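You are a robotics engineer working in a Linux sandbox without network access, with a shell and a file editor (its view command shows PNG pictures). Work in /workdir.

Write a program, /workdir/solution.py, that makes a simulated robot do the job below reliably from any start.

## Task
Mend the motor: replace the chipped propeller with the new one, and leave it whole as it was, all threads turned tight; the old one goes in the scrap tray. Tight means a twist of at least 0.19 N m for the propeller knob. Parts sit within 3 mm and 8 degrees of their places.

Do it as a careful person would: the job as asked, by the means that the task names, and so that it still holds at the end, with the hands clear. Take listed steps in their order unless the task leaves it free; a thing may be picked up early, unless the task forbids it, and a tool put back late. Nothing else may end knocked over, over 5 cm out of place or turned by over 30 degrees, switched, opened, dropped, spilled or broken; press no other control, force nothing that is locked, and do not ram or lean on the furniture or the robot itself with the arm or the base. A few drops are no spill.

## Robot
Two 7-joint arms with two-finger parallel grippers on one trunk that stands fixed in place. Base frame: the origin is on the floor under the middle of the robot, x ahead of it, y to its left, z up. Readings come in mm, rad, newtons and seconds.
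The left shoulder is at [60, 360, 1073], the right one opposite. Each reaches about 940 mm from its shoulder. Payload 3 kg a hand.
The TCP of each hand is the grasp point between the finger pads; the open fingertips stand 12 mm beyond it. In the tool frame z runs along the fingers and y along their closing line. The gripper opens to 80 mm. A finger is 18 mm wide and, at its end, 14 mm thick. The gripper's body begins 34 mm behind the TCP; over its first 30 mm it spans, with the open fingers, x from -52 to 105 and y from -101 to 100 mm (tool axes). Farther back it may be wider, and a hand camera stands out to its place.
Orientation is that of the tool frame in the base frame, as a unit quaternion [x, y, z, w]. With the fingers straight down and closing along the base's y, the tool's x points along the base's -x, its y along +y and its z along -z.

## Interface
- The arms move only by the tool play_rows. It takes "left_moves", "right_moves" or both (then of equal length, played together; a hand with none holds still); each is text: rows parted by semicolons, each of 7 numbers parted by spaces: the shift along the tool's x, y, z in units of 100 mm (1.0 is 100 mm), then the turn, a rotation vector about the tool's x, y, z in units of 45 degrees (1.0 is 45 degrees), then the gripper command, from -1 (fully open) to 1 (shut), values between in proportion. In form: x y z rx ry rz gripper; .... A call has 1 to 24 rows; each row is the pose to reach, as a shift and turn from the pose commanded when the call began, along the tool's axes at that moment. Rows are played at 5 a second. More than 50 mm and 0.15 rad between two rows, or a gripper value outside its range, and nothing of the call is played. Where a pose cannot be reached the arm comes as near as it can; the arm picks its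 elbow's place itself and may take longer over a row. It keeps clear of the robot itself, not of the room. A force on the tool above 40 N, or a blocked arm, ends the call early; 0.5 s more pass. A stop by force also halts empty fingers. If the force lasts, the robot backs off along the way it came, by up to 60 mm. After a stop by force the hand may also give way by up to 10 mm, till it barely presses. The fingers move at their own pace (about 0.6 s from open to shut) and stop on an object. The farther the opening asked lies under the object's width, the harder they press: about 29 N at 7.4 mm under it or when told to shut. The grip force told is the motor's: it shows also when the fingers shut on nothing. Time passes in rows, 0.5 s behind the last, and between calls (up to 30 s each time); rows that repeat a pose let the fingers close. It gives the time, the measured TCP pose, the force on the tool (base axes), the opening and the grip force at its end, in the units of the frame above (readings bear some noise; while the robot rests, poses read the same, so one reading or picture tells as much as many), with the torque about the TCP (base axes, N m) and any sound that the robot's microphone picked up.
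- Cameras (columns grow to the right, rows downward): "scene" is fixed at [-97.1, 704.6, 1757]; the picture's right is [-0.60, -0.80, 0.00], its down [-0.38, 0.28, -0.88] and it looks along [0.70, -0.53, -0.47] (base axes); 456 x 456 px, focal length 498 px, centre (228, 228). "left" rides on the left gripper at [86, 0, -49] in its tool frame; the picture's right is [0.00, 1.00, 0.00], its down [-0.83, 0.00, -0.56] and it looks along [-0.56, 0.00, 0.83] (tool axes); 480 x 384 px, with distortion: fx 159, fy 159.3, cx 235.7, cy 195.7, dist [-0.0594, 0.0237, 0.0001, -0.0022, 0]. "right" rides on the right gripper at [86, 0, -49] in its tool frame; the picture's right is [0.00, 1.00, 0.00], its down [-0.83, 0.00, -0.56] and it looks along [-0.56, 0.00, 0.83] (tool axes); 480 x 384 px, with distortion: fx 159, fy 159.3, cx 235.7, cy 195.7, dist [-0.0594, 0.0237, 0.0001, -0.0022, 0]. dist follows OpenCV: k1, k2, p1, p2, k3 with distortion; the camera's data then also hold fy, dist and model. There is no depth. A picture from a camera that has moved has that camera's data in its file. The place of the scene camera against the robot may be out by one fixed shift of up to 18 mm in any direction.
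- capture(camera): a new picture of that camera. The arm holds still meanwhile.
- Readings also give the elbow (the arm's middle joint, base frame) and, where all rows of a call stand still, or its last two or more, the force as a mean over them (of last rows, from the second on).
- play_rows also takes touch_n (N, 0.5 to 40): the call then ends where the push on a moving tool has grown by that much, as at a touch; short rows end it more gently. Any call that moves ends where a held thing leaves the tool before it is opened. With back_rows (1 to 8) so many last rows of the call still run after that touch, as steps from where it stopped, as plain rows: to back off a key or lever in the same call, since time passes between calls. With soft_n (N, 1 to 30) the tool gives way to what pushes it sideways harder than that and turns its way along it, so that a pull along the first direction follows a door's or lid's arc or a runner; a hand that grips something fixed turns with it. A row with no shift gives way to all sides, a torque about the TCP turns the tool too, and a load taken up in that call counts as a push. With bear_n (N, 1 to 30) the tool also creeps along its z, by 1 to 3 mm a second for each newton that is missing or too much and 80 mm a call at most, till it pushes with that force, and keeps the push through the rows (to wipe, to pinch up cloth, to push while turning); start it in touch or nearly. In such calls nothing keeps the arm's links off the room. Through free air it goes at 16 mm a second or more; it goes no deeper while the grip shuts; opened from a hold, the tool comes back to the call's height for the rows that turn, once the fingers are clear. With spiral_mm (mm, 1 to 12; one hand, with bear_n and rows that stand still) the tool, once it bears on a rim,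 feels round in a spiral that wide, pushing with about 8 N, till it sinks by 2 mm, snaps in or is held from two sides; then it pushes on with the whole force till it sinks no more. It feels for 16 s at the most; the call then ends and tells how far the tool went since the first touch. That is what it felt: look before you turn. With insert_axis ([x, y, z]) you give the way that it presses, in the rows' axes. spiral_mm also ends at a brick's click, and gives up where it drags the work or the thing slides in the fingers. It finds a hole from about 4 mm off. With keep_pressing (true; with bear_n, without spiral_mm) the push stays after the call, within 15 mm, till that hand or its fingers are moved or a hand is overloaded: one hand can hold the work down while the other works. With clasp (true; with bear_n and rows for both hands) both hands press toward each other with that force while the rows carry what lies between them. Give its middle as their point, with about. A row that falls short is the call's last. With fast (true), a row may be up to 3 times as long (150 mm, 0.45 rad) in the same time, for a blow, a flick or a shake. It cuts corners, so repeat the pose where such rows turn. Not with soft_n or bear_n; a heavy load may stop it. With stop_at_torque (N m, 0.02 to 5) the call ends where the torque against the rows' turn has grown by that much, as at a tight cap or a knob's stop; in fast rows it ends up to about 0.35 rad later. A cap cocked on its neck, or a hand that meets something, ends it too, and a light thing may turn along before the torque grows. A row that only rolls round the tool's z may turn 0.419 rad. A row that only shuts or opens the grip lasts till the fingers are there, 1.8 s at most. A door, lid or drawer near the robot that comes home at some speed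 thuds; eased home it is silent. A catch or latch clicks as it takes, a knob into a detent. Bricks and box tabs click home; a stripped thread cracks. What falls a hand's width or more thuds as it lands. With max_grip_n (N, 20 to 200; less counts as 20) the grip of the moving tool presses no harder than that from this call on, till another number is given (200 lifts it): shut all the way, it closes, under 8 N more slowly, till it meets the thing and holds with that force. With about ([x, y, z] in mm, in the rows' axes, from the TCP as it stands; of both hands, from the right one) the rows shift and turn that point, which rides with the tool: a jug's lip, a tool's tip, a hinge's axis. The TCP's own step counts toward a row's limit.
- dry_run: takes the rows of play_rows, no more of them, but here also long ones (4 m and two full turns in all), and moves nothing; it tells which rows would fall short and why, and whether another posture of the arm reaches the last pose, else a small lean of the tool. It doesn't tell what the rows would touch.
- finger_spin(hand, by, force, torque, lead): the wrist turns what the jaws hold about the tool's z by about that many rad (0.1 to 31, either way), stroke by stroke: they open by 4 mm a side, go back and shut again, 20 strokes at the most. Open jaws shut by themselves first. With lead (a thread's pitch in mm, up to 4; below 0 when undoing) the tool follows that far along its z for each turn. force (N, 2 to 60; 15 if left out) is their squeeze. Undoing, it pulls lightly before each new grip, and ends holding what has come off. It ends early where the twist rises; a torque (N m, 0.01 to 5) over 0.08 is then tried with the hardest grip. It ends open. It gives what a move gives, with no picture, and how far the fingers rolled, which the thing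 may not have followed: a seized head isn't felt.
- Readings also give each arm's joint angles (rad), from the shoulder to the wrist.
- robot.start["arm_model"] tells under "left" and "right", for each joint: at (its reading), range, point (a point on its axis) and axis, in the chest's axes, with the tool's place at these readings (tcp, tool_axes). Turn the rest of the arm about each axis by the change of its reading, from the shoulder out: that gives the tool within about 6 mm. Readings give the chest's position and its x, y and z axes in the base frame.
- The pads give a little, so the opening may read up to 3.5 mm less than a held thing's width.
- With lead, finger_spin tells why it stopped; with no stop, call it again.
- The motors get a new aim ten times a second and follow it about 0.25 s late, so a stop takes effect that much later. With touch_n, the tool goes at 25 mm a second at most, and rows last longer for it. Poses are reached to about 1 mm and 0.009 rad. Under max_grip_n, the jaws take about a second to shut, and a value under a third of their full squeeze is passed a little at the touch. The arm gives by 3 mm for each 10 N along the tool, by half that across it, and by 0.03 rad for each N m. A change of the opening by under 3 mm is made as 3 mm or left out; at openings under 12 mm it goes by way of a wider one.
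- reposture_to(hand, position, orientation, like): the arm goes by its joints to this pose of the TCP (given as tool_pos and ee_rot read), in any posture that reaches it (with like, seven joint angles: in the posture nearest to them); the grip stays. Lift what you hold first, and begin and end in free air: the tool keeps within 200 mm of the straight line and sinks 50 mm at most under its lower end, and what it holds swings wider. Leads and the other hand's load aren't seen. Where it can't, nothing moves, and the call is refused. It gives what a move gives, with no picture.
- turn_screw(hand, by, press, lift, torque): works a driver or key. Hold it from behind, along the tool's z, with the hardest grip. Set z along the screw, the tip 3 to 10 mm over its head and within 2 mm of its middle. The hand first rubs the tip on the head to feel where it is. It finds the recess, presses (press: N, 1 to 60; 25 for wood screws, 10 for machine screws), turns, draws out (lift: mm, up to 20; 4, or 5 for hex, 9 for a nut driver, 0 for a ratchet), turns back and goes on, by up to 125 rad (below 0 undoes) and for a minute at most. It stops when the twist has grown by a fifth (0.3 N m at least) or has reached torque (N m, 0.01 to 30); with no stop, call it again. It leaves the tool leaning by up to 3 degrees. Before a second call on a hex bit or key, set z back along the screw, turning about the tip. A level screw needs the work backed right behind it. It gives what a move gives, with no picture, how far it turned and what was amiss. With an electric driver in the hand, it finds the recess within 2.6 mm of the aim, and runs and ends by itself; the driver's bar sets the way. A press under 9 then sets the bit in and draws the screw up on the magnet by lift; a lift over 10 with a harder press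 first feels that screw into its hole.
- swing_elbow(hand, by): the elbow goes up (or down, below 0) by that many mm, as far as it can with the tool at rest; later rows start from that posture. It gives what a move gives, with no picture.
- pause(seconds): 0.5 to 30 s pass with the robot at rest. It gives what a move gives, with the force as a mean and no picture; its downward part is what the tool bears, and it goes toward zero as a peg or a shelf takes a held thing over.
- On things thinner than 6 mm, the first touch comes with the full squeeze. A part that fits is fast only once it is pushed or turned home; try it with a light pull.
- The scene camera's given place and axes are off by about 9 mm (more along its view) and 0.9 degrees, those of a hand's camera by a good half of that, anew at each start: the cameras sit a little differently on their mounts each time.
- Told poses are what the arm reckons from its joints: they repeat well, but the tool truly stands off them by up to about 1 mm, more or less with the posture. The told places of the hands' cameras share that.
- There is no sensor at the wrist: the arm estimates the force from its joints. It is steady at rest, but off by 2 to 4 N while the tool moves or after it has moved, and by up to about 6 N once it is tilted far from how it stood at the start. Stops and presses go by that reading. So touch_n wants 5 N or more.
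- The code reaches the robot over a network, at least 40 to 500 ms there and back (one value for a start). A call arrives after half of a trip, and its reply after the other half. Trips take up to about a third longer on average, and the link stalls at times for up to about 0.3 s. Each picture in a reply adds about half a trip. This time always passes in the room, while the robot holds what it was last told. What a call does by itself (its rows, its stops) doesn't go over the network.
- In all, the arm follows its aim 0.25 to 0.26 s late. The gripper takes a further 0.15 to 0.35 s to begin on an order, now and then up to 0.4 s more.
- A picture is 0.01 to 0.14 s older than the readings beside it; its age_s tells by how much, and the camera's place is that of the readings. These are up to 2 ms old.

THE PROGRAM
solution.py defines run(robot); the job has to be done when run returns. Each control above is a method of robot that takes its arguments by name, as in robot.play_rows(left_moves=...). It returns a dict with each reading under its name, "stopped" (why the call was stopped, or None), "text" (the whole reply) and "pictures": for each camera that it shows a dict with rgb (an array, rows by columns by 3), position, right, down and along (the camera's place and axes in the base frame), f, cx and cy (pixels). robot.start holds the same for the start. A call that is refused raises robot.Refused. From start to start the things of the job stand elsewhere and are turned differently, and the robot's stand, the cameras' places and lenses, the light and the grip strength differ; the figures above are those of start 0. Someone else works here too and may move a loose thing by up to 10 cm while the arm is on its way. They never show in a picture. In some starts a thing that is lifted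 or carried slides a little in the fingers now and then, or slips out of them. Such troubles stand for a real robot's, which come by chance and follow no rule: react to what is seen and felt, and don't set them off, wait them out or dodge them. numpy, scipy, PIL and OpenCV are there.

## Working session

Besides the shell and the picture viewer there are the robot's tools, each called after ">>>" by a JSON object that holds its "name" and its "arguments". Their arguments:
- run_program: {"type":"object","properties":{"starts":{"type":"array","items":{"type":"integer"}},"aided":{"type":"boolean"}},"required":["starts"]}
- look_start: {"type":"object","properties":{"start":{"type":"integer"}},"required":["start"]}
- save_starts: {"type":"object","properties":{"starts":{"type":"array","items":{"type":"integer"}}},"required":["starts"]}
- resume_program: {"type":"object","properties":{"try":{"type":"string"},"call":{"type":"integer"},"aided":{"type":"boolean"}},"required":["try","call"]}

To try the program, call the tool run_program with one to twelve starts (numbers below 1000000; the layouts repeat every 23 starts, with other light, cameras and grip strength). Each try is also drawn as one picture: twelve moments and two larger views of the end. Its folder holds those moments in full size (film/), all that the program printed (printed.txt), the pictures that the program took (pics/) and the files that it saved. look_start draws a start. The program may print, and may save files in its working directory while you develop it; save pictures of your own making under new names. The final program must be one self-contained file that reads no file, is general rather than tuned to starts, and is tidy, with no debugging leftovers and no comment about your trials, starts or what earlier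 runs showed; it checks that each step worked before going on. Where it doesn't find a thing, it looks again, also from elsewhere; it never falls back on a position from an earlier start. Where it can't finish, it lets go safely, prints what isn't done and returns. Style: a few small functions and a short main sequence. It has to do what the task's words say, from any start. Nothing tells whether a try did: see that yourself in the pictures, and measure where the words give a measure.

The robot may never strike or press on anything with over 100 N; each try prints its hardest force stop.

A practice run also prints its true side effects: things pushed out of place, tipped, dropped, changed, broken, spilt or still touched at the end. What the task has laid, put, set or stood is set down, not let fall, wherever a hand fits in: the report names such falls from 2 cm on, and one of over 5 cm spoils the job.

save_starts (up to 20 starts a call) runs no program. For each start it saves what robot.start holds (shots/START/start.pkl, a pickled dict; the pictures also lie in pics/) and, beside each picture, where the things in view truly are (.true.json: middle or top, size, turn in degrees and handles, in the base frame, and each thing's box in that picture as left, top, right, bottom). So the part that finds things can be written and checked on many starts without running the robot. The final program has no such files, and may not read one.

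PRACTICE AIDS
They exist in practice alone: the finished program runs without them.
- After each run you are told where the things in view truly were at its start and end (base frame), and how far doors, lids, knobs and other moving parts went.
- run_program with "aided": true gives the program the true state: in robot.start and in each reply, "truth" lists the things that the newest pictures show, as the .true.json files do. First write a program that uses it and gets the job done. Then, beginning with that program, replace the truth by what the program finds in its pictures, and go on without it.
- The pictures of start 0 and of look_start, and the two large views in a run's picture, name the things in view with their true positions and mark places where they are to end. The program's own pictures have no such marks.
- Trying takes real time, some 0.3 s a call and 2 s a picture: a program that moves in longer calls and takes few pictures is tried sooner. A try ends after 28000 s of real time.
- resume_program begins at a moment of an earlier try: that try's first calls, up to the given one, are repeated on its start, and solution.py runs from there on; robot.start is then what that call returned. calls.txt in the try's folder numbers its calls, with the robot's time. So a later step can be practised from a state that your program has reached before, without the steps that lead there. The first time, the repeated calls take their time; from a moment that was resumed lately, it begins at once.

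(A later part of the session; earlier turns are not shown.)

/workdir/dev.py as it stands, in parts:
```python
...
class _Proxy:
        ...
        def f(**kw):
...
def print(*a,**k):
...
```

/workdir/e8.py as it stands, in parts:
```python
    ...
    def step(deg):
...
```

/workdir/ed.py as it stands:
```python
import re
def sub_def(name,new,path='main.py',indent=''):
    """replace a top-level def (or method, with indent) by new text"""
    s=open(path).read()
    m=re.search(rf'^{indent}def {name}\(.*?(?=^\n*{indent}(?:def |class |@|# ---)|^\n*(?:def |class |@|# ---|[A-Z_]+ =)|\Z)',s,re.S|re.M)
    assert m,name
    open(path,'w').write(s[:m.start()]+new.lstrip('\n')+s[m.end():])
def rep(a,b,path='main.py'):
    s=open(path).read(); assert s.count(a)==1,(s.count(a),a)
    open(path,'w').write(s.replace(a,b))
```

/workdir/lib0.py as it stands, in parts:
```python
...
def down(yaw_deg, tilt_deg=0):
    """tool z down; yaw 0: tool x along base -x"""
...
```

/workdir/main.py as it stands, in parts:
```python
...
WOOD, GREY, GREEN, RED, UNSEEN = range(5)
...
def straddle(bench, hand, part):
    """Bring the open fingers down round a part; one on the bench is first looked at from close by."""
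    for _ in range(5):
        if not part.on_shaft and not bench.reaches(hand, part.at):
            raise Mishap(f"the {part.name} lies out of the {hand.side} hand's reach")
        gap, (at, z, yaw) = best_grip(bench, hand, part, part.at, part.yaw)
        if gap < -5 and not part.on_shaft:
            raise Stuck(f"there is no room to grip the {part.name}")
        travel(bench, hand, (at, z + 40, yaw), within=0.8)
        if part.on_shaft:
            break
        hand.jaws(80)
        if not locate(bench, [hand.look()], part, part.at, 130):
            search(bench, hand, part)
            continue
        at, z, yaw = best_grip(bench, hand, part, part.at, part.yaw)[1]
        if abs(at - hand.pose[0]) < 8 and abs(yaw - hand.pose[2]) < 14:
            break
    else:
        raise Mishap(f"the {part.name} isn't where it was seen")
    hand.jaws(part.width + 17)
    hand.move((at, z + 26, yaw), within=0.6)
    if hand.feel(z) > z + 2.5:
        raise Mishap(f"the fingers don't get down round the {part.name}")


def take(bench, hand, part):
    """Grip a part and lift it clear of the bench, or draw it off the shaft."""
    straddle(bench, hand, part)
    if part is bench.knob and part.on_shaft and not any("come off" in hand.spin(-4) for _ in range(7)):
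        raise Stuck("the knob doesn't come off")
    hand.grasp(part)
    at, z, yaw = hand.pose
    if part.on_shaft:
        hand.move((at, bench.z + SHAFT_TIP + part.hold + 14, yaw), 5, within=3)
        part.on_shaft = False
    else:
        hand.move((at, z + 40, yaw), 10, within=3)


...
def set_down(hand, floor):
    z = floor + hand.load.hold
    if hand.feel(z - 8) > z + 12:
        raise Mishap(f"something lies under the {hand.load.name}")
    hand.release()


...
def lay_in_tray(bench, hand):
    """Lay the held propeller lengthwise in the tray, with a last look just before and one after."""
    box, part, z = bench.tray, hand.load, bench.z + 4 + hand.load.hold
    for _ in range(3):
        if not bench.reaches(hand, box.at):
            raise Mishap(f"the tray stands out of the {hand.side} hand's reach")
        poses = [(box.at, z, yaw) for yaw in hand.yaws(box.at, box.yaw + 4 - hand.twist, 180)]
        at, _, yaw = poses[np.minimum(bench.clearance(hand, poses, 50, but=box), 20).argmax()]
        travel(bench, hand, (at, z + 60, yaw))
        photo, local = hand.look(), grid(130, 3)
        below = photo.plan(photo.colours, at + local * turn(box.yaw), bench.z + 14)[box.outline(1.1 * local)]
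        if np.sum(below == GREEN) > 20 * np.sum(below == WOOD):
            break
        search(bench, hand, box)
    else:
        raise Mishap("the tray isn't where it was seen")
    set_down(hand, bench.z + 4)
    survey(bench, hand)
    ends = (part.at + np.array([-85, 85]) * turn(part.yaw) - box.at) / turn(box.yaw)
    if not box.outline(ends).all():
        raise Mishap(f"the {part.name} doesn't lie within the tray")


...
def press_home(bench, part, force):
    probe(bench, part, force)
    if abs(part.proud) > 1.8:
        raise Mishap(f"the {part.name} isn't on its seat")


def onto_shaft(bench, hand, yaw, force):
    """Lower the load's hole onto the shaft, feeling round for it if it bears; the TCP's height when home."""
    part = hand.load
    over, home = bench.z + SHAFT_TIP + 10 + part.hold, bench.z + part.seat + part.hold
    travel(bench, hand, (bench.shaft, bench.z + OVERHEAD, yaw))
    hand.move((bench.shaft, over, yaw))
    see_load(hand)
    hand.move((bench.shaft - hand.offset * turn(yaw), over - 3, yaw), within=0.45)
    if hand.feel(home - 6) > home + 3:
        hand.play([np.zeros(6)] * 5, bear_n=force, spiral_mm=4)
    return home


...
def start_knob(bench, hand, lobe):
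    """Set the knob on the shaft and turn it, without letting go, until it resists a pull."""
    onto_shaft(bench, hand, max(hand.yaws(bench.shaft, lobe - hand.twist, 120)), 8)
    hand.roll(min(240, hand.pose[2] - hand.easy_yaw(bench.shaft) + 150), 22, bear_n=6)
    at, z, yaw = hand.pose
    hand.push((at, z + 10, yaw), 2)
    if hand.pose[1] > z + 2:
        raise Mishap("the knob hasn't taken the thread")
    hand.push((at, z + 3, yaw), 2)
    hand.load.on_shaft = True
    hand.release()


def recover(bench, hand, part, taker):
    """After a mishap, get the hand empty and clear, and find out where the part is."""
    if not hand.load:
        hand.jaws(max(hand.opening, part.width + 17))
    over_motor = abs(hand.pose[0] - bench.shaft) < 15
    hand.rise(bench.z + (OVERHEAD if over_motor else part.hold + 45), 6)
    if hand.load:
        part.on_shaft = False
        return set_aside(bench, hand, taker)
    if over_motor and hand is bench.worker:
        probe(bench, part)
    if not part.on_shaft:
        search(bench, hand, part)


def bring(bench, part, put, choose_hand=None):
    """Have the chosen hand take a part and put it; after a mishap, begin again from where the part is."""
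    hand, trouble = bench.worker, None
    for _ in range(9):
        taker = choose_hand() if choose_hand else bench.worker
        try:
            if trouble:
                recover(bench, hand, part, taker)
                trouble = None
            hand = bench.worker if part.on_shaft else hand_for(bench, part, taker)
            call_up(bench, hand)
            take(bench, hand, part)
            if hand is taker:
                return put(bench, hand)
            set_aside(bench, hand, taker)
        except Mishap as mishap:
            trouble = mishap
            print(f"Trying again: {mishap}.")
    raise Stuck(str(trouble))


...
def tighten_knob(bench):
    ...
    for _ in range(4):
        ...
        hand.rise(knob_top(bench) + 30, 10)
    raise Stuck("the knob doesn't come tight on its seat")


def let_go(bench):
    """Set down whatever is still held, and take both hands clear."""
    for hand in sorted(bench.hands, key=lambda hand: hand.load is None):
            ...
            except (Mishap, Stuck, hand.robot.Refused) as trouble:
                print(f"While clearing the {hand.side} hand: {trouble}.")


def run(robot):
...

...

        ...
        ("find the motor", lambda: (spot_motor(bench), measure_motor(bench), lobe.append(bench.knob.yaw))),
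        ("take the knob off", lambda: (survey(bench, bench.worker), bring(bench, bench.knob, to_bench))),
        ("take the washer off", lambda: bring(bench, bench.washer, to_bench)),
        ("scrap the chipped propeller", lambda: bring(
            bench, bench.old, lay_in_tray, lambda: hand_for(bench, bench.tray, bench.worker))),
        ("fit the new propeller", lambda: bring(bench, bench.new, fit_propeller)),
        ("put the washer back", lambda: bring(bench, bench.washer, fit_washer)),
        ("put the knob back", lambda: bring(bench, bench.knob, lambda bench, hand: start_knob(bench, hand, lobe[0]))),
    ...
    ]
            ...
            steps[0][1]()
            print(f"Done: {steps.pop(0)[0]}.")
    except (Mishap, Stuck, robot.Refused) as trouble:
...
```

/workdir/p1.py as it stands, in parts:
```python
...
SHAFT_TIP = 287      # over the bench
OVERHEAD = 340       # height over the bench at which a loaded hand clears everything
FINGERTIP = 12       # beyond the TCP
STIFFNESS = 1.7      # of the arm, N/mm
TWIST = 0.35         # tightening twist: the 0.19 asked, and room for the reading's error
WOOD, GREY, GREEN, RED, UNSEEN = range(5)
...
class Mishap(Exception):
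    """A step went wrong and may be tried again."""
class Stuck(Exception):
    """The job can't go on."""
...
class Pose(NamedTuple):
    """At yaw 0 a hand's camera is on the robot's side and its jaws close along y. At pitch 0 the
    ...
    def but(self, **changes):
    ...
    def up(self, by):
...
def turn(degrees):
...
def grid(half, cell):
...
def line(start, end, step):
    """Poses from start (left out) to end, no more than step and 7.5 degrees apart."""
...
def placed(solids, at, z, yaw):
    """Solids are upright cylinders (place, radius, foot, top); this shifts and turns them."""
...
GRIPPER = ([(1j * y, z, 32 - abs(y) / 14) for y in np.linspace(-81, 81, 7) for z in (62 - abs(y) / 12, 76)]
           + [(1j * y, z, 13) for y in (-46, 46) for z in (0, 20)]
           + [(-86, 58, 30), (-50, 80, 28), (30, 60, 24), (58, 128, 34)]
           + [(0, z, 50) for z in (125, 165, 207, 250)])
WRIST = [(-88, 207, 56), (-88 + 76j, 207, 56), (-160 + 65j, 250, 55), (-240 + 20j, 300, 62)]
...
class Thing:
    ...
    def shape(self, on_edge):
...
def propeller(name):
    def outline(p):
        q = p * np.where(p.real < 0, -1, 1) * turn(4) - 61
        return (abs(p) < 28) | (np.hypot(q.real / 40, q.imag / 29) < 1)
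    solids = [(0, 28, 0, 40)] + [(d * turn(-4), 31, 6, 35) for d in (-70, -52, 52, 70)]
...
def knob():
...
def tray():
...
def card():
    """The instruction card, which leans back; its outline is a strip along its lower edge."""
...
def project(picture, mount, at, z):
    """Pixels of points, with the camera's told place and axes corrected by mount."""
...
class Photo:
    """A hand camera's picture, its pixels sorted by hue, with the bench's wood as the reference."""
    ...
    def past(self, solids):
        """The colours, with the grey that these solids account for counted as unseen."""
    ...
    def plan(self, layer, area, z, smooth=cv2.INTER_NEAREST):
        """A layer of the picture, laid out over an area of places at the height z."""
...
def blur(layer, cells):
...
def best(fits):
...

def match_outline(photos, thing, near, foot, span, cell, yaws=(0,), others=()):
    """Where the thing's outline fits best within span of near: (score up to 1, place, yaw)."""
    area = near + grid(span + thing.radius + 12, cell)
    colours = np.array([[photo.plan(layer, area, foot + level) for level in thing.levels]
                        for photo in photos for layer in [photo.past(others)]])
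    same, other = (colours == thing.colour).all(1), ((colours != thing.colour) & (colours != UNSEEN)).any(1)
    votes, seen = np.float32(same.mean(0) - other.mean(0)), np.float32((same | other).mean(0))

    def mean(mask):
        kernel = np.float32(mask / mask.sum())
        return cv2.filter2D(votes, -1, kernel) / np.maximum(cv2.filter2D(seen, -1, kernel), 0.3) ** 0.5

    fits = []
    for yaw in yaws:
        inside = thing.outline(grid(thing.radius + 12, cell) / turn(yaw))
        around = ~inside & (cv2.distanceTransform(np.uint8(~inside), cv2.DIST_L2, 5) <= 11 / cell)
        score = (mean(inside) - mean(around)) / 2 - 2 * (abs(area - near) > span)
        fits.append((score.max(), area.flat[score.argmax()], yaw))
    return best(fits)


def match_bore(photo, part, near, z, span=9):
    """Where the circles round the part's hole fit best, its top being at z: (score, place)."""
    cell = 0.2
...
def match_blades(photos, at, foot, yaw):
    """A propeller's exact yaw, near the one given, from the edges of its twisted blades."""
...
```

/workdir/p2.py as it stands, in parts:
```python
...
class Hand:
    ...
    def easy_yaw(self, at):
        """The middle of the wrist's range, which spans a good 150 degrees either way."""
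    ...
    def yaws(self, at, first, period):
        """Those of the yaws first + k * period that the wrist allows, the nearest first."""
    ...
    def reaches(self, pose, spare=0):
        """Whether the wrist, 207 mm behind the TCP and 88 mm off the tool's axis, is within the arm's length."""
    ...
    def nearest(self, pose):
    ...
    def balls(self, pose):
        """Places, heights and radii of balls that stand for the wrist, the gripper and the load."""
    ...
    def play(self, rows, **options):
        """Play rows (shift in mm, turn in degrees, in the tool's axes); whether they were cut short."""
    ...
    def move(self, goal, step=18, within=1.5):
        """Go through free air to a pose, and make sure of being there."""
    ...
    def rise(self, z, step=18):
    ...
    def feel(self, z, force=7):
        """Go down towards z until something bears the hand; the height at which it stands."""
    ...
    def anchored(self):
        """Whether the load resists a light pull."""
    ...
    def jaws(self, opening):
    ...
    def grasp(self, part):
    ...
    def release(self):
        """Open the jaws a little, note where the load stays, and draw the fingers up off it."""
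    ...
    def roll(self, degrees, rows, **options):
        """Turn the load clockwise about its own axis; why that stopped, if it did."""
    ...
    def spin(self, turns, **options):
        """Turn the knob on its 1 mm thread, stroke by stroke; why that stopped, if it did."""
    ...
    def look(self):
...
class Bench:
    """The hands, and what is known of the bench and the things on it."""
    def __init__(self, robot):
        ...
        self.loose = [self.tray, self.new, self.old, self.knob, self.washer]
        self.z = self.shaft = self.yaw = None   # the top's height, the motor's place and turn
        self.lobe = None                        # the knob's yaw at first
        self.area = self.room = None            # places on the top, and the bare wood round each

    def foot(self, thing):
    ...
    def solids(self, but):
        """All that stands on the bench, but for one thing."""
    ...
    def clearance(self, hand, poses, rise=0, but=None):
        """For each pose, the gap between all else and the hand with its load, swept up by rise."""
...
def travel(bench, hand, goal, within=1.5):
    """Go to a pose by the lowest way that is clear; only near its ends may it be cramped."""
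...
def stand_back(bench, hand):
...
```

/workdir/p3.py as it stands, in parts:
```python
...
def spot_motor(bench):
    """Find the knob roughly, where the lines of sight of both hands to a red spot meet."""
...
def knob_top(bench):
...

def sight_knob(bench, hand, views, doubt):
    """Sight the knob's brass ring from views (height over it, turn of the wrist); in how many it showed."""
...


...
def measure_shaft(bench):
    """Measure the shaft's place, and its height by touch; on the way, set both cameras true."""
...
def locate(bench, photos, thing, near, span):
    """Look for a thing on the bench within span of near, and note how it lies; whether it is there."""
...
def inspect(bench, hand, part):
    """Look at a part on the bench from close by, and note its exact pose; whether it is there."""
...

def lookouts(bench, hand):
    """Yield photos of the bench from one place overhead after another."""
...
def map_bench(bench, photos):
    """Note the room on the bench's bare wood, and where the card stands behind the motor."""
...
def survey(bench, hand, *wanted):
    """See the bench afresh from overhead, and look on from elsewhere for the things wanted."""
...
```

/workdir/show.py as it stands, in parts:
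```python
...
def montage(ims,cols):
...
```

```bash
cd /workdir && cat > p4.py <<'E'
# ---------------------------------------------------------------- taking and setting down

def best_grip(bench, hand, part, at, yaw, pitches=(0, -15, 15, 30, 45)):
    """The hand's best grip on the part if it lay so: (merit, pose), or no pose if none has room.

    A plumb grip is best, except on an upset part, which is taken leaning so as to be tipped over."""
    grips, wish = [], -25 if part.upset else 0
    for pitch in (0,) if part.on_shaft else {wish, *pitches}:
        for offset, twist, drawback in part.shape(part.on_edge).grips:
            for tool_yaw in hand.yaws(at, yaw + twist, 360):
                pose = Pose(at + offset * turn(yaw) + pitch / 9 * turn(tool_yaw),
                            bench.foot(part) + part.hold + 4 * bool(pitch), tool_yaw, pitch)
                if hand.reaches(pose):
                    cost = drawback + abs(tool_yaw - hand.aim.yaw) / 60 + 2.5 * abs(pitch - wish) ** 0.5
                    grips.append((cost, pose))
    gaps = bench.clearance(hand, [pose for _, pose in grips], 40, but=part) if grips else []
    return best([(-100, None)] + [(min(gap, 20) - cost, pose) for gap, (cost, pose) in zip(gaps, grips)
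                                  if gap > -4 or part.on_shaft])


def choose_hand(bench, part, taker):
    """The hand that is to take a part, the taker if it can; the other one stands back."""
    hand = bench.worker
    if not part.on_shaft:
        hand = max(bench.hands, key=lambda arm: best_grip(bench, arm, part, part.at, part.yaw)[0] + 12 * (arm is taker))
    stand_back(bench, bench.helper if hand is bench.worker else bench.worker)
    return hand


def hover(bench, hand, part):
    """Bring the hand to stand over its best grip on a part; that grip."""
    grip = best_grip(bench, hand, part, part.at, part.yaw)[1]
    if not grip:
        raise Mishap(f"the {hand.side} hand can't get at the {part.name}")
    travel(bench, hand, grip.up(40))
    return grip


def approach(bench, hand, part):
    """Go to a part on the bench, until a close look shows it where it was expected."""
    for _ in range(5):
        hover(bench, hand, part)
        expected = part.at
        if not inspect(bench, hand, part):
            survey(bench, hand, part)
        elif abs(part.at - expected) < 8:
            return
    raise Mishap(f"the {part.name} isn't where it was seen")


def grip_part(bench, hand, part):
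    """Lower the open fingers round a part and shut them; whether they stand plumb and at full depth."""
    grip = hover(bench, hand, part)
    hand.jaws(part.width + 17)
    depth = hand.feel(grip.z)
    hand.grasp(part)
    return depth < grip.z + 2.5 and not grip.pitch


def see_hole(hand):
    """Where the load's hole lies in the hand."""
    part, pose = hand.load, hand.pose
    score, bore = match_bore(hand.look(), part, pose.at, pose.z - part.hold + part.height, 12)
    if score < 0.2:
        raise Mishap(f"the {part.name} sits askew in the fingers")
    return (bore - pose.at) / turn(pose.yaw)


def take(bench, hand, part):
    """Draw a part off the shaft, or lift it off the bench; whether it is held well enough to be put."""
    if part.on_shaft:
        square = grip_part(bench, hand, part) and part is bench.old
        if part is bench.knob and hand.anchored():
            if not any("come off" in hand.spin(-4) for _ in range(7)):
                raise Stuck("the knob doesn't come off")
            hand.grasp(part)
        hand.rise(bench.z + SHAFT_TIP + part.hold + 14, 5)
        part.on_shaft = False
    else:
        approach(bench, hand, part)
        square = grip_part(bench, hand, part) and not part.upset
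        if square:
            hand.offset = see_hole(hand)
        hand.rise(hand.pose.z + 40, 10)
    return square


def set_down(hand, z):
    if hand.feel(z - 8) > z + 12:
        raise Mishap(f"something lies under the {hand.load.name}")
    hand.release()


def free_poses(bench, hand, taker):
    """Yield poses that set the load on bare wood near the motor, with room for the taker to grip it."""
    part = hand.load
    z, pitch = (bench.z + 35, 55) if part.upset else (bench.z + part.hold, hand.aim.pitch)
    wish = bench.shaft + (-90 + 170j * hand.sign if part.small else -160) * turn(bench.yaw)
    places, room = bench.area[::3, ::3].ravel(), bench.room[::3, ::3].ravel()
    order = np.argsort(abs(places - wish) - 3 * np.minimum(room, 70))
    for margin, span in ((19, 170), (10, 250), (10, 600), (3, 600)):
        for at in places[order][((room > 30 + margin) & (abs(places - wish) < span))[order]]:
            if not all(arm.reaches(Pose(at, bench.z), spare=15) for arm in (hand, taker)):
                continue
            for yaw in hand.yaws(at, bench.yaw + 90 - hand.twist, 30):
                pose, ends = Pose(at, z, yaw, pitch), placed(part.solids, at, 0, yaw + hand.twist)
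                if (hand.reaches(pose) and all(room[abs(places - end[0]).argmin()] > 25 + margin for end in ends)
                        and bench.clearance(hand, [pose], OVERHEAD)[0] > margin
                        and best_grip(bench, taker, part, at, yaw + hand.twist, (0,))[0] > margin - 3):
                    yield pose


def set_aside(bench, hand, taker):
    """Set the load on the bench; one that is upset is tipped by a quarter turn as it goes down."""
    pose = next(free_poses(bench, hand, taker), None)
    if not pose:
        raise Stuck(f"there is no free place for the {hand.load.name}")
    travel(bench, hand, pose.up(45))
    set_down(hand, pose.z)


def over_tray(bench, hand):
    """Bring the held propeller lengthwise over the tray; whether the tray is seen to be there."""
    box, z = bench.tray, bench.z + 4 + hand.load.hold
    poses = [hand.nearest(Pose(box.at, z, yaw)) for yaw in hand.yaws(box.at, box.yaw + 4 - hand.twist, 180)]
    travel(bench, hand, poses[np.minimum(bench.clearance(hand, poses, 50, but=box), 20).argmax()].up(60))
    photo, local = hand.look(), grid(130, 3)
    area, inner = hand.pose.at + local * turn(box.yaw), box.outline(1.25 * local)
    green, bare = photo.plan(photo.colours, area, bench.z + 14) == GREEN, photo.plan(photo.bare, area, bench.z + 14) == 1
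    return green[inner].sum() > 10 * bare[inner].sum()


def lay_in_tray(bench, hand):
    box, part = bench.tray, hand.load
    if not over_tray(bench, hand):
        survey(bench, hand, box)
        over_tray(bench, hand)
    set_down(hand, bench.z + 4 + part.hold)
    survey(bench, hand, box)
    ends = (part.at + np.array([-85, 85]) * turn(part.yaw) - box.at) / turn(box.yaw)
    if not box.outline(ends).all():
        raise Mishap(f"the {part.name} doesn't lie within the tray")


# ---------------------------------------------------------------- work on the shaft

def probe(bench, part, force=7):
    """Press on the part, a finger either side of the shaft, and note how proud it is; whether it is home."""
    hand, top = bench.worker, bench.z + part.seat + part.height + FINGERTIP
    hand.move(hand.aim.but(at=bench.shaft))
    hand.jaws(17)
    part.at, part.proud = bench.shaft, hand.feel(top - 4 - force / STIFFNESS, force) - top
    part.on_shaft = part.proud > -4
    hand.rise(max(hand.pose.z, bench.z + SHAFT_TIP) + 30, 10)
    return abs(part.proud) < 1.8


def onto_shaft(bench, hand, yaw, force):
    """Lower the load's hole onto the shaft, feeling round for it if it bears; the TCP's height when home."""
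    part = hand.load
    home, over = bench.z + part.seat + part.hold, Pose(bench.shaft, bench.z + SHAFT_TIP + 12 + part.hold, yaw)
    travel(bench, hand, over.but(z=bench.z + OVERHEAD))
    shift = see_hole(hand) - hand.offset
    if abs(shift) > 5:
        raise Mishap(f"the {part.name} has slid in the fingers")
    hand.offset += shift / 2    # a slide downward looks like one sideways
    hand.move(over.but(at=bench.shaft - hand.offset * turn(yaw)))
    if hand.feel(home - 6) > home + 3:
        hand.play([np.zeros(6)] * 5, bear_n=force, spiral_mm=4)
    return home


def slide_on(bench, hand, yaw, force):
    """Push the load down the shaft, let go and press on it; whether it is home."""
    part, home = hand.load, onto_shaft(bench, hand, yaw, force)
    if hand.pose.z > home + 7 and hand.feel(home - 20, 32) > home + 10:
        raise Mishap(f"the {part.name} doesn't go down the shaft")
    hand.release()
    return probe(bench, part, force + 4)


def fit_washer(bench, hand):
    if not slide_on(bench, hand, hand.yaws(bench.shaft, hand.aim.yaw, 30)[0], 8):
        raise Mishap("the washer isn't on its seat")


def fit_propeller(bench, hand):
    """Fit it turned as the old one was; if it rests on the drive pin, turn it by steps until it drops."""
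    part, swings = hand.load, [4, -8, 12, -16, 20, -24]
    home = slide_on(bench, hand, hand.yaws(bench.shaft, bench.yaw - 90 - hand.twist, 180)[0], 28)
    while not home:
        if not (swings and part.on_shaft):
            raise Mishap(f"the {part.name} isn't on its seat")
        grip_part(bench, hand, part)
        hand.roll(swings.pop(0), 10, stop_at_torque=0.7)
        hand.release()
        home = probe(bench, part, 32)


def start_knob(bench, hand):
    """Set the knob on the shaft and turn it, without letting go, until it resists a pull."""
    onto_shaft(bench, hand, max(hand.yaws(bench.shaft, bench.lobe - hand.twist, 120)), 8)
    hand.roll(min(240, hand.pose.yaw - hand.easy_yaw(bench.shaft) + 150), 22, bear_n=6)
    if not hand.anchored():
        raise Mishap("the knob hasn't taken the thread")
    hand.release()


def fit_knob(bench, hand):
    """Start the knob and run it down; feel that it is on its seat, and try its twist with a fresh grip."""
    part = hand.load
    start_knob(bench, hand)
    for _ in range(4):
        home = probe(bench, part)
        hand.jaws(80)
        part.yaw = match_outline([hand.look()], part, part.at, bench.foot(part), 2, 0.4, range(0, 120, 2))[2]
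        grip_part(bench, hand, part)
        if home and "torque" in hand.roll(12, 24, stop_at_torque=TWIST):
            return hand.release()
        any(hand.spin(4, torque=TWIST) for _ in range(5))
        hand.rise(knob_top(bench) + 30, 10)
    raise Mishap("the knob doesn't come tight on its seat")


# ---------------------------------------------------------------- the job

def recover(bench, hand, part, taker):
    """After a mishap, get the hand empty and clear, and find out where the part is."""
    over_motor = abs(hand.pose.at - bench.shaft) < 15
    if hand.load and over_motor and hand.anchored():
        hand.release()
    if not hand.load:
        hand.jaws(max(hand.opening, part.width + 17))
    hand.rise(bench.z + (OVERHEAD if over_motor else part.hold + 45), 6)
    if hand.load:
        part.on_shaft, bench.room = False, np.minimum(bench.room, abs(bench.area - hand.pose.at))
        set_aside(bench, hand, taker)
    elif over_motor and hand is bench.worker:
        probe(bench, part)
    if not part.on_shaft:
        survey(bench, hand, part)


def bring(bench, part, put=None, taker=None):
    """Take a part and have the taker put it, or just set it aside; after a mishap, begin from where it is."""
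    hand, taker, trouble = bench.worker, taker or bench.worker, None
    for _ in range(16):
        try:
            if trouble:
                recover(bench, hand, part, taker)
                trouble = None
            hand = choose_hand(bench, part, taker)
            if take(bench, hand, part) and put and hand is taker:
                return put(bench, hand)
            set_aside(bench, hand, taker)
            if part.upset:
                survey(bench, hand, part)
            elif not put:
                return
        except Mishap as mishap:
            trouble = mishap
            print(f"Trying again: {mishap}.")
    raise Stuck(f"too many tries with the {part.name}")


def find_things(bench):
    spot_motor(bench)
    measure_shaft(bench)
    photos = [photo for photo, _ in bench.worker.sights]
    for part in (bench.knob, bench.washer, bench.old):
        part.at, part.on_shaft = bench.shaft, True
        part.yaw = match_outline(photos, part, part.at, bench.foot(part), 0, part.radius / 80, range(-part.period, 0))[2]
    bench.old.yaw = match_blades(photos, bench.shaft, bench.foot(bench.old), bench.old.yaw)
    bench.yaw, bench.lobe = bench.old.yaw + 90, bench.knob.yaw
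    survey(bench, bench.worker, bench.tray, bench.new)


def scrap_propeller(bench):
    near = bench.worker.reaches(Pose(bench.tray.at, bench.z), spare=10)
    bring(bench, bench.old, lay_in_tray, bench.worker if near else bench.helper)


def let_go(bench):
    """Set down whatever is still held, and take both hands clear."""
    for hand in sorted(bench.hands, key=lambda hand: hand.load is None):
        for _ in range(2):
            try:
                if hand.load:
                    recover(bench, hand, hand.load, hand)
                hand.jaws(max(hand.opening, 72))
                stand_back(bench, hand)
                break
            except (Mishap, Stuck, hand.robot.Refused) as trouble:
                print(f"While clearing the {hand.side} hand: {trouble}.")


def run(robot):
    bench = Bench(robot)
    steps = [("find the things", find_things),
             ("take the knob off", bring, bench.knob),
             ("take the washer off", bring, bench.washer),
             ("scrap the chipped propeller", scrap_propeller),
             ("fit the new propeller", bring, bench.new, fit_propeller),
             ("put the washer back", bring, bench.washer, fit_washer),
             ("screw the knob on tight", bring, bench.knob, fit_knob)]
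    try:
        while steps:
            name, step, *arguments = steps[0]
            step(bench, *arguments)
            print(f"Done: {steps.pop(0)[0]}.")
    except (Mishap, Stuck, robot.Refused) as trouble:
        print(f"Stopped: {trouble}. Not done: {', '.join(step[0] for step in steps)}.")
    if bench.z is not None:
        let_go(bench)
E
cat p1.py p2.py p3.py p4.py > main.py && rm p1.py p2.py p3.py p4.py && python3 - <<'E'
from ed import *
rep('''        q = p * np.where(p.real < 0, -1, 1) * turn(4) - 61
        return (abs(p) < 28) | (np.hypot(q.real / 40, q.imag / 29) < 1)''','''        q = p * np.where(p.real < 0, -1, 1) - (63 - 3.7j)
        return (abs(p) < 29) | (np.hypot(q.real / 37.6, (q.imag + 0.19 * q.real) / 28) < 1)''')
rep('''        self.z = self.shaft = self.yaw = None   # the top's height, the motor's place and turn
        self.lobe = None                        # the knob's yaw at first
''','''        self.z = self.shaft = None              # the top's height and the motor's place
        self.yaw = self.lobe = 0                # the motor's turn, and the knob's as it was at first
''')
rep('''    near = bench.worker.reaches(Pose(bench.tray.at, bench.z), spare=10)
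    bring(bench, bench.old, lay_in_tray, bench.worker if near else bench.helper)''','''    taker = bench.worker
    if not taker.reaches(Pose(bench.tray.at, bench.z)):
        taker = min(bench.hands, key=lambda hand: abs(bench.tray.at - hand.shoulder))
    bring(bench, bench.old, lay_in_tray, taker)''')
E
cat > h4.py <<'E'
import pickle,sys,time,re,glob
from main import *
import main
class FakeRobot:
    def __init__(s,n): s.start=pickle.load(open(f'shots/{n%23}/start.pkl','rb'))
def B(r):
    b=Bench(FakeRobot(int(r.split('start')[1]))); d=pickle.load(open(r+'/bench.pkl','rb'))
    b.z,b.shaft,b.yaw,b.area,b.room=[d[k] for k in 'z shaft yaw area room'.split()]
    if d['worker']=='right': b.worker,b.helper=b.helper,b.worker
    for p in (b.knob,b.washer,b.old): p.at,p.on_shaft=b.shaft,True
    b.old.yaw=b.yaw-90
    return b
class Ph(dict):
    def __init__(s,L): s.L=L
    def __missing__(s,k):
        e=s.L[str(k)]; s[k]=Photo(e['pic'],e['mount'],e['rep'][e['side']+'_grasp_force']>8 and e['rep'][e['side']+'_width']>45); return s[k]
def load(r):
    L={e['name']:e for e in pickle.load(open(r+'/log.pkl','rb'))}
    return B(r),L,Ph(L)
def T(e,name):
    t=[t for t in e['truth'] or [] if name in t['name']]
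    if t: c=t[0].get('centre',t[0].get('top')); return complex(*c[:2]),c[2],t[0]['yaw'],t[0].get('tilt')
_mo=main.match_outline; S=[]
def mo(*a,**k):
    r=_mo(*a,**k); S.append(r); return r
main.match_outline=mo
def why(b,hand,pose,rise=0,but=None):
    A=np.array(hand.balls(pose)).T; So=b.solids(but)
    r=sorted((np.hypot(max(abs(a[0]-s[0])-s[1],0),max(a[1].real-s[3],s[2]-a[1].real-rise,0))-a[2].real,i,j) for i,a in enumerate(A) for j,s in enumerate(So))[0]
    s=So[r[2]]; return round(r[0],1),(WRIST+GRIPPER+['load']*6)[r[1]],np.round((s[0]-b.shaft)/turn(b.yaw)),s[1],round(s[2]-b.z),round(s[3]-b.z)
E
cat > h9.py <<'E'
from h4 import *
from show import montage
ims=[]
for r in sorted(glob.glob(sys.argv[1])):
    b,L,P=load(r); t0=time.time()
    ph=[P[k] for k,e in L.items() if 'sight_knob' in e['who'] and e['side']==b.worker.side]
    e0=[e for e in L.values() if T(e,'chipped')][0]
    y0=match_outline(ph,b.old,b.shaft,963,0,1.3,range(-180,0))[2]; y=match_blades(ph,b.shaft,963,y0); b.yaw=y+90; b.old.yaw=y
    ks=[k for k,e in L.items() if 'lookouts' in e['who']][:2]; ph=[P[k] for k in ks]
    map_bench(b,ph); cs=S[-1][0]; out=f'{r[5:]} oldyaw {y0-T(e0,"chipped")[2]} {y-T(e0,"chipped")[2]} card {cs:.2f} {np.round((b.card.at-b.shaft)/turn(b.yaw))} {b.card.yaw-b.yaw:.0f}'
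    for t in (b.tray,b.new):
        ok=locate(b,ph,t,b.shaft,600); tr=T(L[ks[0]],t.name) or T(L[ks[1]],t.name)
        out+=f' | {t.name[:5]} {S[-1][0]:.2f} d{abs(t.at-tr[0]):.0f} y{(t.yaw-tr[2]+90)%180-90:.0f}' if ok else ' | MISS'
    for t in (b.washer,b.knob):
        t.on_shaft=False; ok=locate(b,ph,t,b.shaft,600); out+=f' | fp {t.name} {S[-3][0]:.2f} {S[-1][0]:.2f}'; t.on_shaft=True; t.at=b.shaft; t.upset=t.on_edge=False
    im=np.mean([p.plan(p.picture['rgb'],b.area,b.z,cv2.INTER_LINEAR) for p in ph],0).astype(np.uint8); im=cv2.resize(im[::-1,::-1],None,fx=2,fy=2).copy()
    def px(at): q=(at-b.shaft)/turn(b.yaw); return int((600-q.imag)*.4),int((345-q.real)*.4)
    cv2.line(im,px(b.card.at+(-20-210j)*turn(b.card.yaw)),px(b.card.at+(-20+210j)*turn(b.card.yaw)),(255,0,255),1)
    h=b.worker
    for p,c in ((b.knob,(255,0,0)),(b.washer,(0,0,255)),(b.old,(255,255,0))):
        h.load=p; p.on_shaft=False; h.twist=0; pose=next(free_poses(b,h,h if p.small else b.helper),None); h.load=None
        if pose:
            p.at,p.yaw=pose.at,pose.yaw
            for s in placed(p.solids,p.at,0,p.yaw): cv2.circle(im,px(s[0]),int(s[1]*.4),c,1)
    b.old.at=None
    out+=' | '+' '.join(f'{hh.side[0]}{m:.0f}/{g and g.pitch}' for hh in (b.worker,b.helper) for m,g in [best_grip(b,hh,b.new,b.new.at,b.new.yaw)])
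    cv2.putText(im,r[-7:]+h.side[0],(5,250),0,.5,(255,255,0)); ims.append(im); print(out,'%.0fs'%(time.time()-t0))
cv2.imwrite('v/a.png',montage(ims,3)[...,::-1])
E
python3 h9.py 'runs/014_*'
```

```text
014_start0 oldyaw 0.0 -1.5 card 0.41 (198+137j) 9 | scrap 0.90 d1 y-2 | new p 0.68 d3 y-0 | fp washer 0.40 0.58 | fp knob 0.33 0.34 | l8/-15 r-100/None 7s
014_start1 oldyaw -1.0 -1.0 card 0.44 (132+284j) 0 | scrap 0.91 d3 y0 | new p 0.77 d2 y-0 | fp washer 0.46 0.45 | fp knob 0.41 0.43 | l19/0 r-100/None 7s
014_start10 oldyaw 1.0 -0.25 card 0.43 (182+150j) 9 | scrap 0.84 d6 y0 | new p 0.60 d6 y-1 | fp washer 0.44 0.47 | fp knob 0.34 0.36 | r-100/None l19/0 7s
014_start14 oldyaw 0.0 -0.5 card 0.55 (162+305j) -9 | scrap 0.89 d1 y1 | new p 0.84 d2 y1 | fp washer 0.41 0.38 | fp knob 0.36 0.36 | r13/0 l13/0 7s
014_start15 oldyaw 0.0 -0.75 card 0.43 (125+263j) 15 | scrap 0.91 d3 y-1 | new p 0.77 d3 y0 | fp washer 0.44 0.53 | fp knob 0.46 0.47 | l19/0 r-100/None 7s
014_start17 oldyaw 0.0 -0.5 card 0.37 (119+132j) 6 | scrap 0.85 d4 y0 | new p 0.82 d1 y-1 | fp washer 0.34 0.44 | fp knob 0.38 0.42 | l-4/0 r-4/0 7s
014_start19 oldyaw 1.0 0.25 card 0.51 (168+280j) -6 | scrap 0.83 d2 y1 | new p 0.65 d7 y0 | fp washer 0.41 0.42 | fp knob 0.40 0.37 | r4/-15 l19/0 7s
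014_start4 oldyaw 0.0 -0.25 card 0.40 (224+132j) -3 | scrap 0.92 d1 y0 | new p 0.74 d2 y1 | fp washer 0.31 0.44 | fp knob 0.34 0.34 | l20/0 r-100/None 8s
014_start5 oldyaw 1.0 0.0 card 0.46 (221+231j) 3 | scrap 0.84 d3 y-1 | new p 0.64 d1 y-2 | fp washer 0.50 0.58 | fp knob 0.43 0.47 | r-12/30 l18/0 7s
014_start6 oldyaw 0.0 -0.25 card 0.41 (134+237j) 15 | scrap 0.87 d2 y-0 | new p 0.76 d2 y-1 | fp washer 0.33 0.48 | fp knob 0.46 0.47 | r15/0 l15/0 7s
014_start7 oldyaw 0.0 -0.75 card 0.43 (231+227j) 0 | scrap 0.81 d5 y-0 | new p 0.76 d3 y1 | fp washer 0.31 0.42 | fp knob 0.35 0.35 | l13/0 r-3/45 7s
014_start9 oldyaw -1.0 -1.5 card 0.45 (168+135j) -3 | scrap 0.87 d2 y-2 | new p 0.72 d1 y0 | fp washer 0.36 0.46 | fp knob 0.33 0.35 | l13/0 r0/45 7s
```

View /workdir/v/a.png

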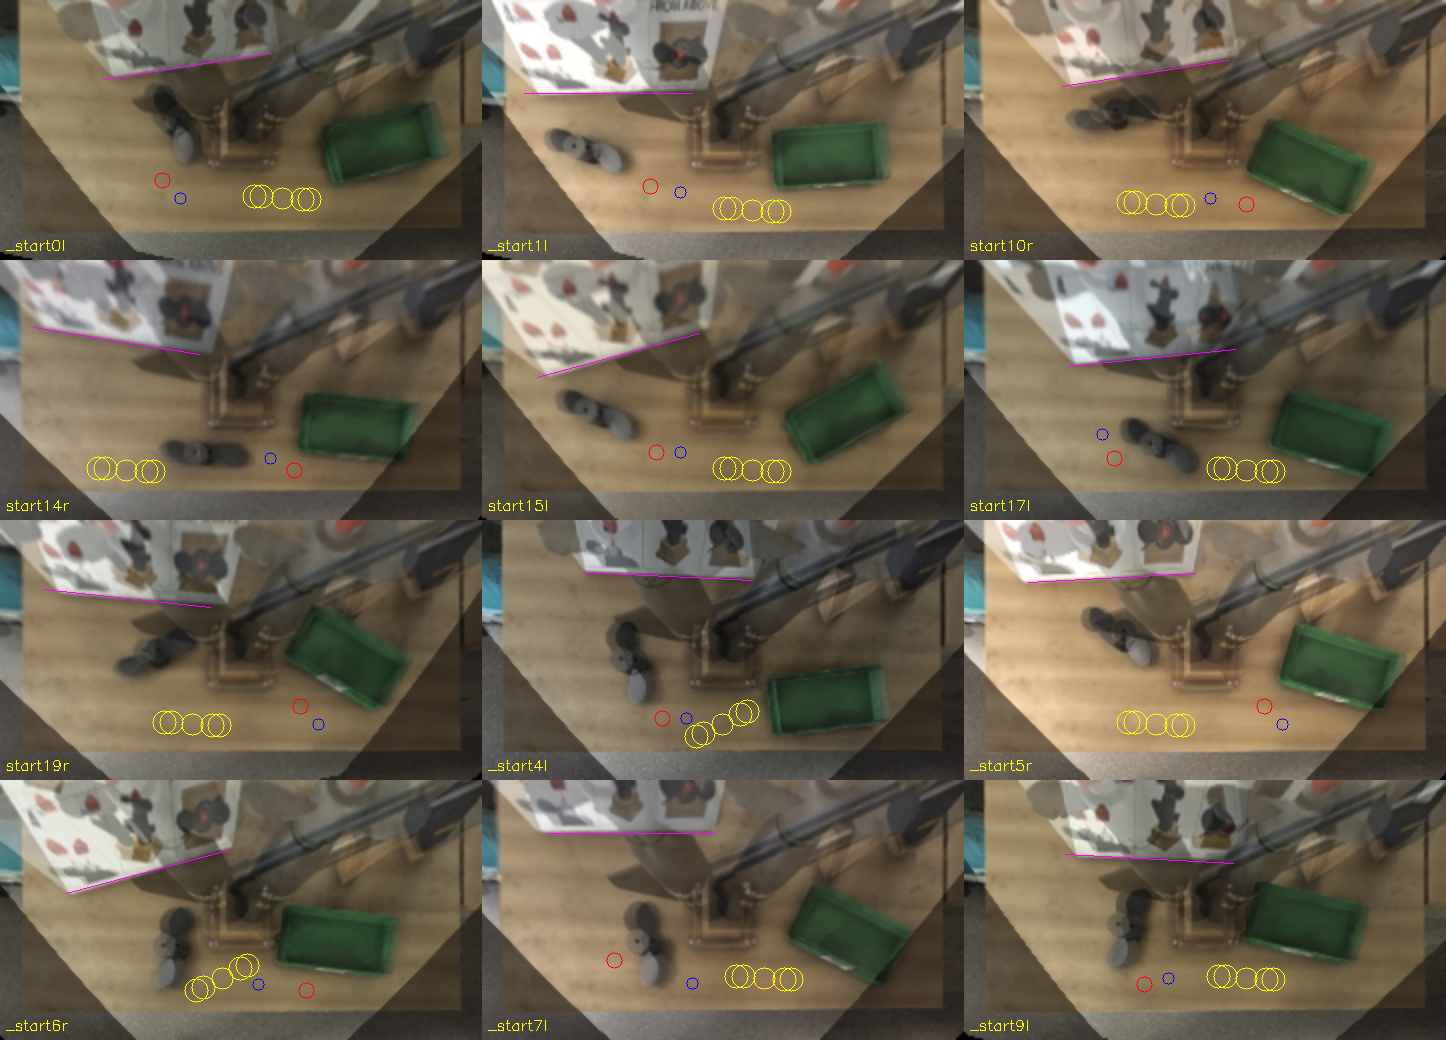

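```bash
cd /workdir && python3 - <<'E'
from ed import *
sub_def('match_outline','''
def match_outline(photos, thing, near, foot, span, cell, yaws=(0,), others=()):
    """Where the thing's outline fits best within span of near: (score up to 1, place, yaw).

    Of several photos, two have to agree; in the rest the thing may be hidden."""
    area, fits = near + grid(span + thing.radius + 12, cell), []
    colours = np.stack([[photo.plan(layer, area, foot + level) for level in thing.levels]
                        for photo in photos for layer in [photo.past(others)]], -1)
    same, other = (colours == thing.colour).all(0), ((colours != thing.colour) & (colours != UNSEEN)).any(0)
    votes, seen = np.float32(same) - other, np.float32(same | other)

    def mean(mask):
        kernel = np.float32(mask / mask.sum())
        return np.atleast_3d(cv2.filter2D(votes, -1, kernel) / np.maximum(cv2.filter2D(seen, -1, kernel), 0.3) ** 0.7)

    for yaw in yaws:
        shape = thing.outline(grid(thing.radius + 12, cell) / turn(yaw))
        inside, around = mean(shape), mean(~shape & (cv2.distanceTransform(np.uint8(~shape), cv2.DIST_L2, 5) <= 11 / cell))
        two = np.sort((inside - around) / 2 - abs(inside + around) / 4)[..., -2:]
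        score = 0.75 * two[..., 0] + 0.25 * two[..., -1] - 2 * (abs(area - near) > span)
        fits.append((score.max(), area.flat[score.argmax()], yaw))
    return best(fits)
''')
E
cat > h10.py <<'E'
from h4 import *
# scores of true things (flat / edge variant) and best false match, on consecutive lookout pairs
for r in sorted(glob.glob(sys.argv[1])):
    b,L,P=load(r); ks=[k for k,e in L.items() if 'lookouts' in e['who']]
    pairs=[(a,c) for a,c in zip(ks,ks[1:]) if int(c)-int(a)<4]
    for pr in pairs[:int(sys.argv[2])]:
        ph=[P[k] for k in pr]; out=f'{r[5:]} {pr[0]}'; t0=time.time()
        for t in b.loose:
            tr=T(L[pr[0]],t.name) or T(L[pr[1]],t.name)
            t.tr=tr
            if tr: t.at,t.yaw,t.on_shaft=tr[0],tr[2],tr[1]>900
        if b.card.at is None: map_bench(b,ph); out+=f' card {S[-1][0]:.2f} {np.round((b.card.at-b.shaft)/turn(b.yaw))} {b.card.yaw-b.yaw:.0f}'
        for t in b.loose:
            keep=t.at,t.yaw; locate(b,ph,t,b.shaft,600); fits=[S[-3],S[-1]] if t.small else [S[-1]]
            out+=f' | {"FP " if t.on_shaft else ""}{t.name[:4]} '+'/'.join(f'{f[0]:.2f}' for f in fits)+('' if t.on_shaft else f' d{abs(best(fits)[1]-keep[0]):.0f}'+(f' t{t.tr[3]}' if t.tr and t.tr[3] else ''))
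            t.at,t.yaw=keep; t.on_edge=t.upset=False
        print(out,'%.0fs'%(time.time()-t0))
E
python3 h10.py 'runs/014_*' 3
```

```text
014_start0 43 card 0.30 (201+126j) 9 | scra 0.88 d1 | new  0.62 d4 | FP chip 0.18 | FP knob 0.18/0.19 | FP wash 0.19/0.40 11s
014_start0 115 | scra 0.71 d4 | new  0.61 d1 | chip 0.42 d11 | knob 0.18/0.19 d89 | wash 0.83/0.53 d2 10s
014_start0 117 | scra 0.70 d4 | new  0.62 d1 | chip 0.42 d11 | knob 0.18/0.22 d12 | wash 0.84/0.53 d2 10s
014_start1 43 card 0.35 (132+184j) 0 | scra 0.87 d3 | new  0.73 d2 | FP chip 0.44 | FP knob 0.19/0.20 | FP wash 0.27/0.37 10s
014_start1 115 | scra 0.76 d1 | new  0.72 d2 | chip 0.46 d9 | knob 0.19/0.20 d243 | wash 0.92/0.50 d1 10s
014_start1 138 | scra 0.80 d3 | new  0.73 d3 | chip 0.47 d11 | knob 0.21/0.26 d15 | wash 0.87/0.51 d1 10s
014_start10 43 card 0.39 (181+155j) 9 | scra 0.79 d6 | new  0.40 d7 | FP chip 0.20 | FP knob 0.18/0.20 | FP wash 0.19/0.37 10s
014_start10 117 | scra 0.70 d3 | new  0.43 d13 | chip 0.46 d7 | knob 0.66/0.50 d2 | wash 0.83/0.52 d4 10s
014_start14 43 card 0.45 (161+315j) -9 | scra 0.87 d3 | new  0.81 d2 | FP chip 0.17 | FP knob 0.18/0.19 | FP wash 0.16/0.20 10s
014_start14 105 | scra 0.71 d4 | new  0.80 d3 | chip 0.40 d9 | knob 0.19/0.19 d644 | wash 0.82/0.51 d3 10s
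014_start14 199 | scra 0.69 d2 | FP new  0.18 | chip 0.41 d8 | knob 0.18/0.20 d814 t90 | FP wash 0.27/0.34 10s
014_start15 43 card 0.31 (125+268j) 18 | scra 0.89 d3 | new  0.73 d3 | FP chip 0.21 | FP knob 0.19/0.18 | FP wash 0.19/0.27 10s
014_start15 121 | scra 0.75 d3 | new  0.69 d3 | chip 0.47 d3 | knob 0.19/0.31 d9 | wash 0.92/0.51 d2 10s
014_start17 43 card 0.20 (116+147j) 3 | scra 0.79 d4 | new  0.79 d1 | FP chip 0.20 | FP knob 0.21/0.17 | FP wash 0.26/0.19 10s
014_start17 98 | scra 0.70 d2 | new  0.79 d1 | chip 0.46 d8 | knob 0.28/0.26 d423 | wash 0.83/0.54 d1 10s
014_start19 43 card 0.47 (163+279j) -3 | scra 0.77 d4 | new  0.62 d9 | FP chip 0.45 | FP knob 0.18/0.20 | FP wash 0.19/0.20 10s
014_start19 101 | scra 0.66 d2 | new  0.62 d9 | chip 0.53 d363 | knob 0.78/0.53 d5 | wash 0.88/0.48 d0 10s
014_start19 140 | scra 0.67 d2 | new  0.74 d1 | chip 0.55 d364 | knob 0.77/0.54 d4 | wash 0.85/0.50 d1 10s
014_start4 43 card 0.25 (226+133j) 0 | scra 0.89 d2 | new  0.70 d2 | FP chip 0.27 | FP knob 0.18/0.19 | FP wash 0.18/0.13 10s
014_start4 98 | scra 0.82 d2 | new  0.70 d2 | chip 0.62 d2 | knob 0.27/0.36 d10 | wash 0.85/0.53 d5 10s
014_start5 43 card 0.35 (220+266j) 3 | scra 0.80 d1 | new  0.49 d1 | FP chip 0.26 | FP knob 0.19/0.19 | FP wash 0.19/0.16 10s
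014_start5 102 | scra 0.69 d3 | new  0.49 d2 | chip 0.44 d16 | knob 0.74/0.53 d4 | wash 0.90/0.50 d1 10s
014_start5 111 | scra 0.67 d1 | new  0.69 d2 | chip 0.41 d21 | knob 0.78/0.49 d2 | wash 0.85/0.51 d1 10s
014_start6 43 card 0.31 (116+292j) 18 | scra 0.75 d5 | new  0.66 d3 | FP chip 0.30 | FP knob 0.20/0.19 | FP wash 0.21/0.19 10s
014_start6 61 | scra 0.80 d3 | new  0.66 d4 | FP chip 0.30 | FP knob 0.87/0.53 | FP wash 0.21/0.19 10s
014_start6 111 | scra 0.78 d1 | new  0.67 d3 | chip 0.49 d2 | knob 0.88/0.54 d3 t180 | wash 0.93/0.48 d0 10s
014_start7 43 card 0.20 (233+317j) 0 | scra 0.76 d7 | new  0.70 d2 | FP chip 0.21 | FP knob 0.20/0.19 | FP wash 0.17/0.17 10s
014_start7 60 | scra 0.75 d7 | new  0.70 d2 | FP chip 0.24 | knob 0.19/0.19 d99 | FP wash 0.19/0.17 10s
014_start7 62 | scra 0.76 d6 | new  0.69 d5 | FP chip 0.19 | knob 0.19/0.20 d153 | FP wash 0.18/0.33 10s
014_start9 43 card 0.39 (164+130j) -3 | scra 0.76 d3 | new  0.66 d1 | FP chip 0.15 | FP knob 0.18/0.18 | FP wash 0.17/0.25 11s
014_start9 133 | scra 0.70 d1 | new  0.65 d9 | chip 0.46 d11 | knob 0.25/0.28 d419 | wash 0.91/0.48 d2 11s
014_start9 135 | scra 0.70 d1 | new  0.65 d8 | chip 0.45 d11 | knob 0.26/0.24 d447 | wash 0.90/0.48 d2 10s
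```

```bash
cd /workdir && cat > h11.py <<'E'
from h4 import *
from show import montage
PAL=np.uint8([[200,160,90],[128,128,128],[0,160,0],[255,0,0],[0,0,0]])
ims=[]
for a in sys.argv[3:]:
    r,n=a.split(':'); b,L,P=load('runs/'+r.replace('_','_start'))
    for k in n.split(','):
        trs=[T(e,sys.argv[1]) for e in sorted(L.values(),key=lambda e:abs(int(e['name'])-int(k)))]; tr=[t for t in trs if t][0]; ph=P[k]
        x,y=project(ph.picture,ph.mount,tr[0],tr[1]); h=int(sys.argv[2])
        crop=lambda im: cv2.resize(np.pad(im,((300,300),(300,300),(0,0)))[300+int(y)-h:300+int(y)+h,300+int(x)-h:300+int(x)+h],(160,160),interpolation=0)
        im=np.hstack([crop(ph.picture['rgb']),crop(PAL[ph.colours])]).copy(); cv2.putText(im,r+':'+k,(3,12),0,.45,(255,255,0)); ims.append(im)
        c=cv2.blur(np.float32(ph.picture['rgb']),(3,3))[int(y)-3:int(y)+4:3,int(x)-3:int(x)+4:3].reshape(-1,3); l=np.log(c+8)
        if len(c): print(r,k,int(x),int(y),np.median(c,0).round(),np.median(l[:,0]-l[:,1]).round(2),np.median(l[:,2]-l[:,1]).round(2))
cv2.imwrite('v/a.png',montage(ims,4)[...,::-1])
E
python3 h11.py knob 24 014_0:115,117 014_1:115,117 014_7:60,62 014_9:133,135 014_15:121,123 014_17:98,100 014_4:98,100 014_14:199,201
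```

```text
014_0 115 378 122 [160. 113.  88.] 0.35 -0.22
014_0 117 267 159 [181.  87.  61.] 0.65 -0.3
014_1 115 370 123 [190. 132. 112.] 0.27 -0.2
014_1 117 247 144 [149.  71.  46.] 0.69 -0.38
014_7 60 274 134 [175.  95.  69.] 0.59 -0.28
014_7 62 401 142 [133.  77.  64.] 0.46 -0.16
014_9 133 406 143 [169. 145. 113.] 0.16 -0.19
014_9 135 289 159 [166. 102.  75.] 0.46 -0.29
014_15 121 367 114 [178. 136. 112.] 0.34 -0.16
014_15 123 269 157 [153.  86.  53.] 0.53 -0.33
014_17 98 263 119 [142.  66.  48.] 0.66 -0.28
014_17 100 397 116 [161. 110.  91.] 0.36 -0.16
014_4 98 224 113 [138.  58.  45.] 0.58 -0.38
014_4 100 365 110 [135.  93.  80.] 0.35 -0.19
014_14 199 110 117 [142.  65.  59.] 0.72 -0.1
014_14 201 -74 95 [156. 153. 148.] 0.02 -0.03
```

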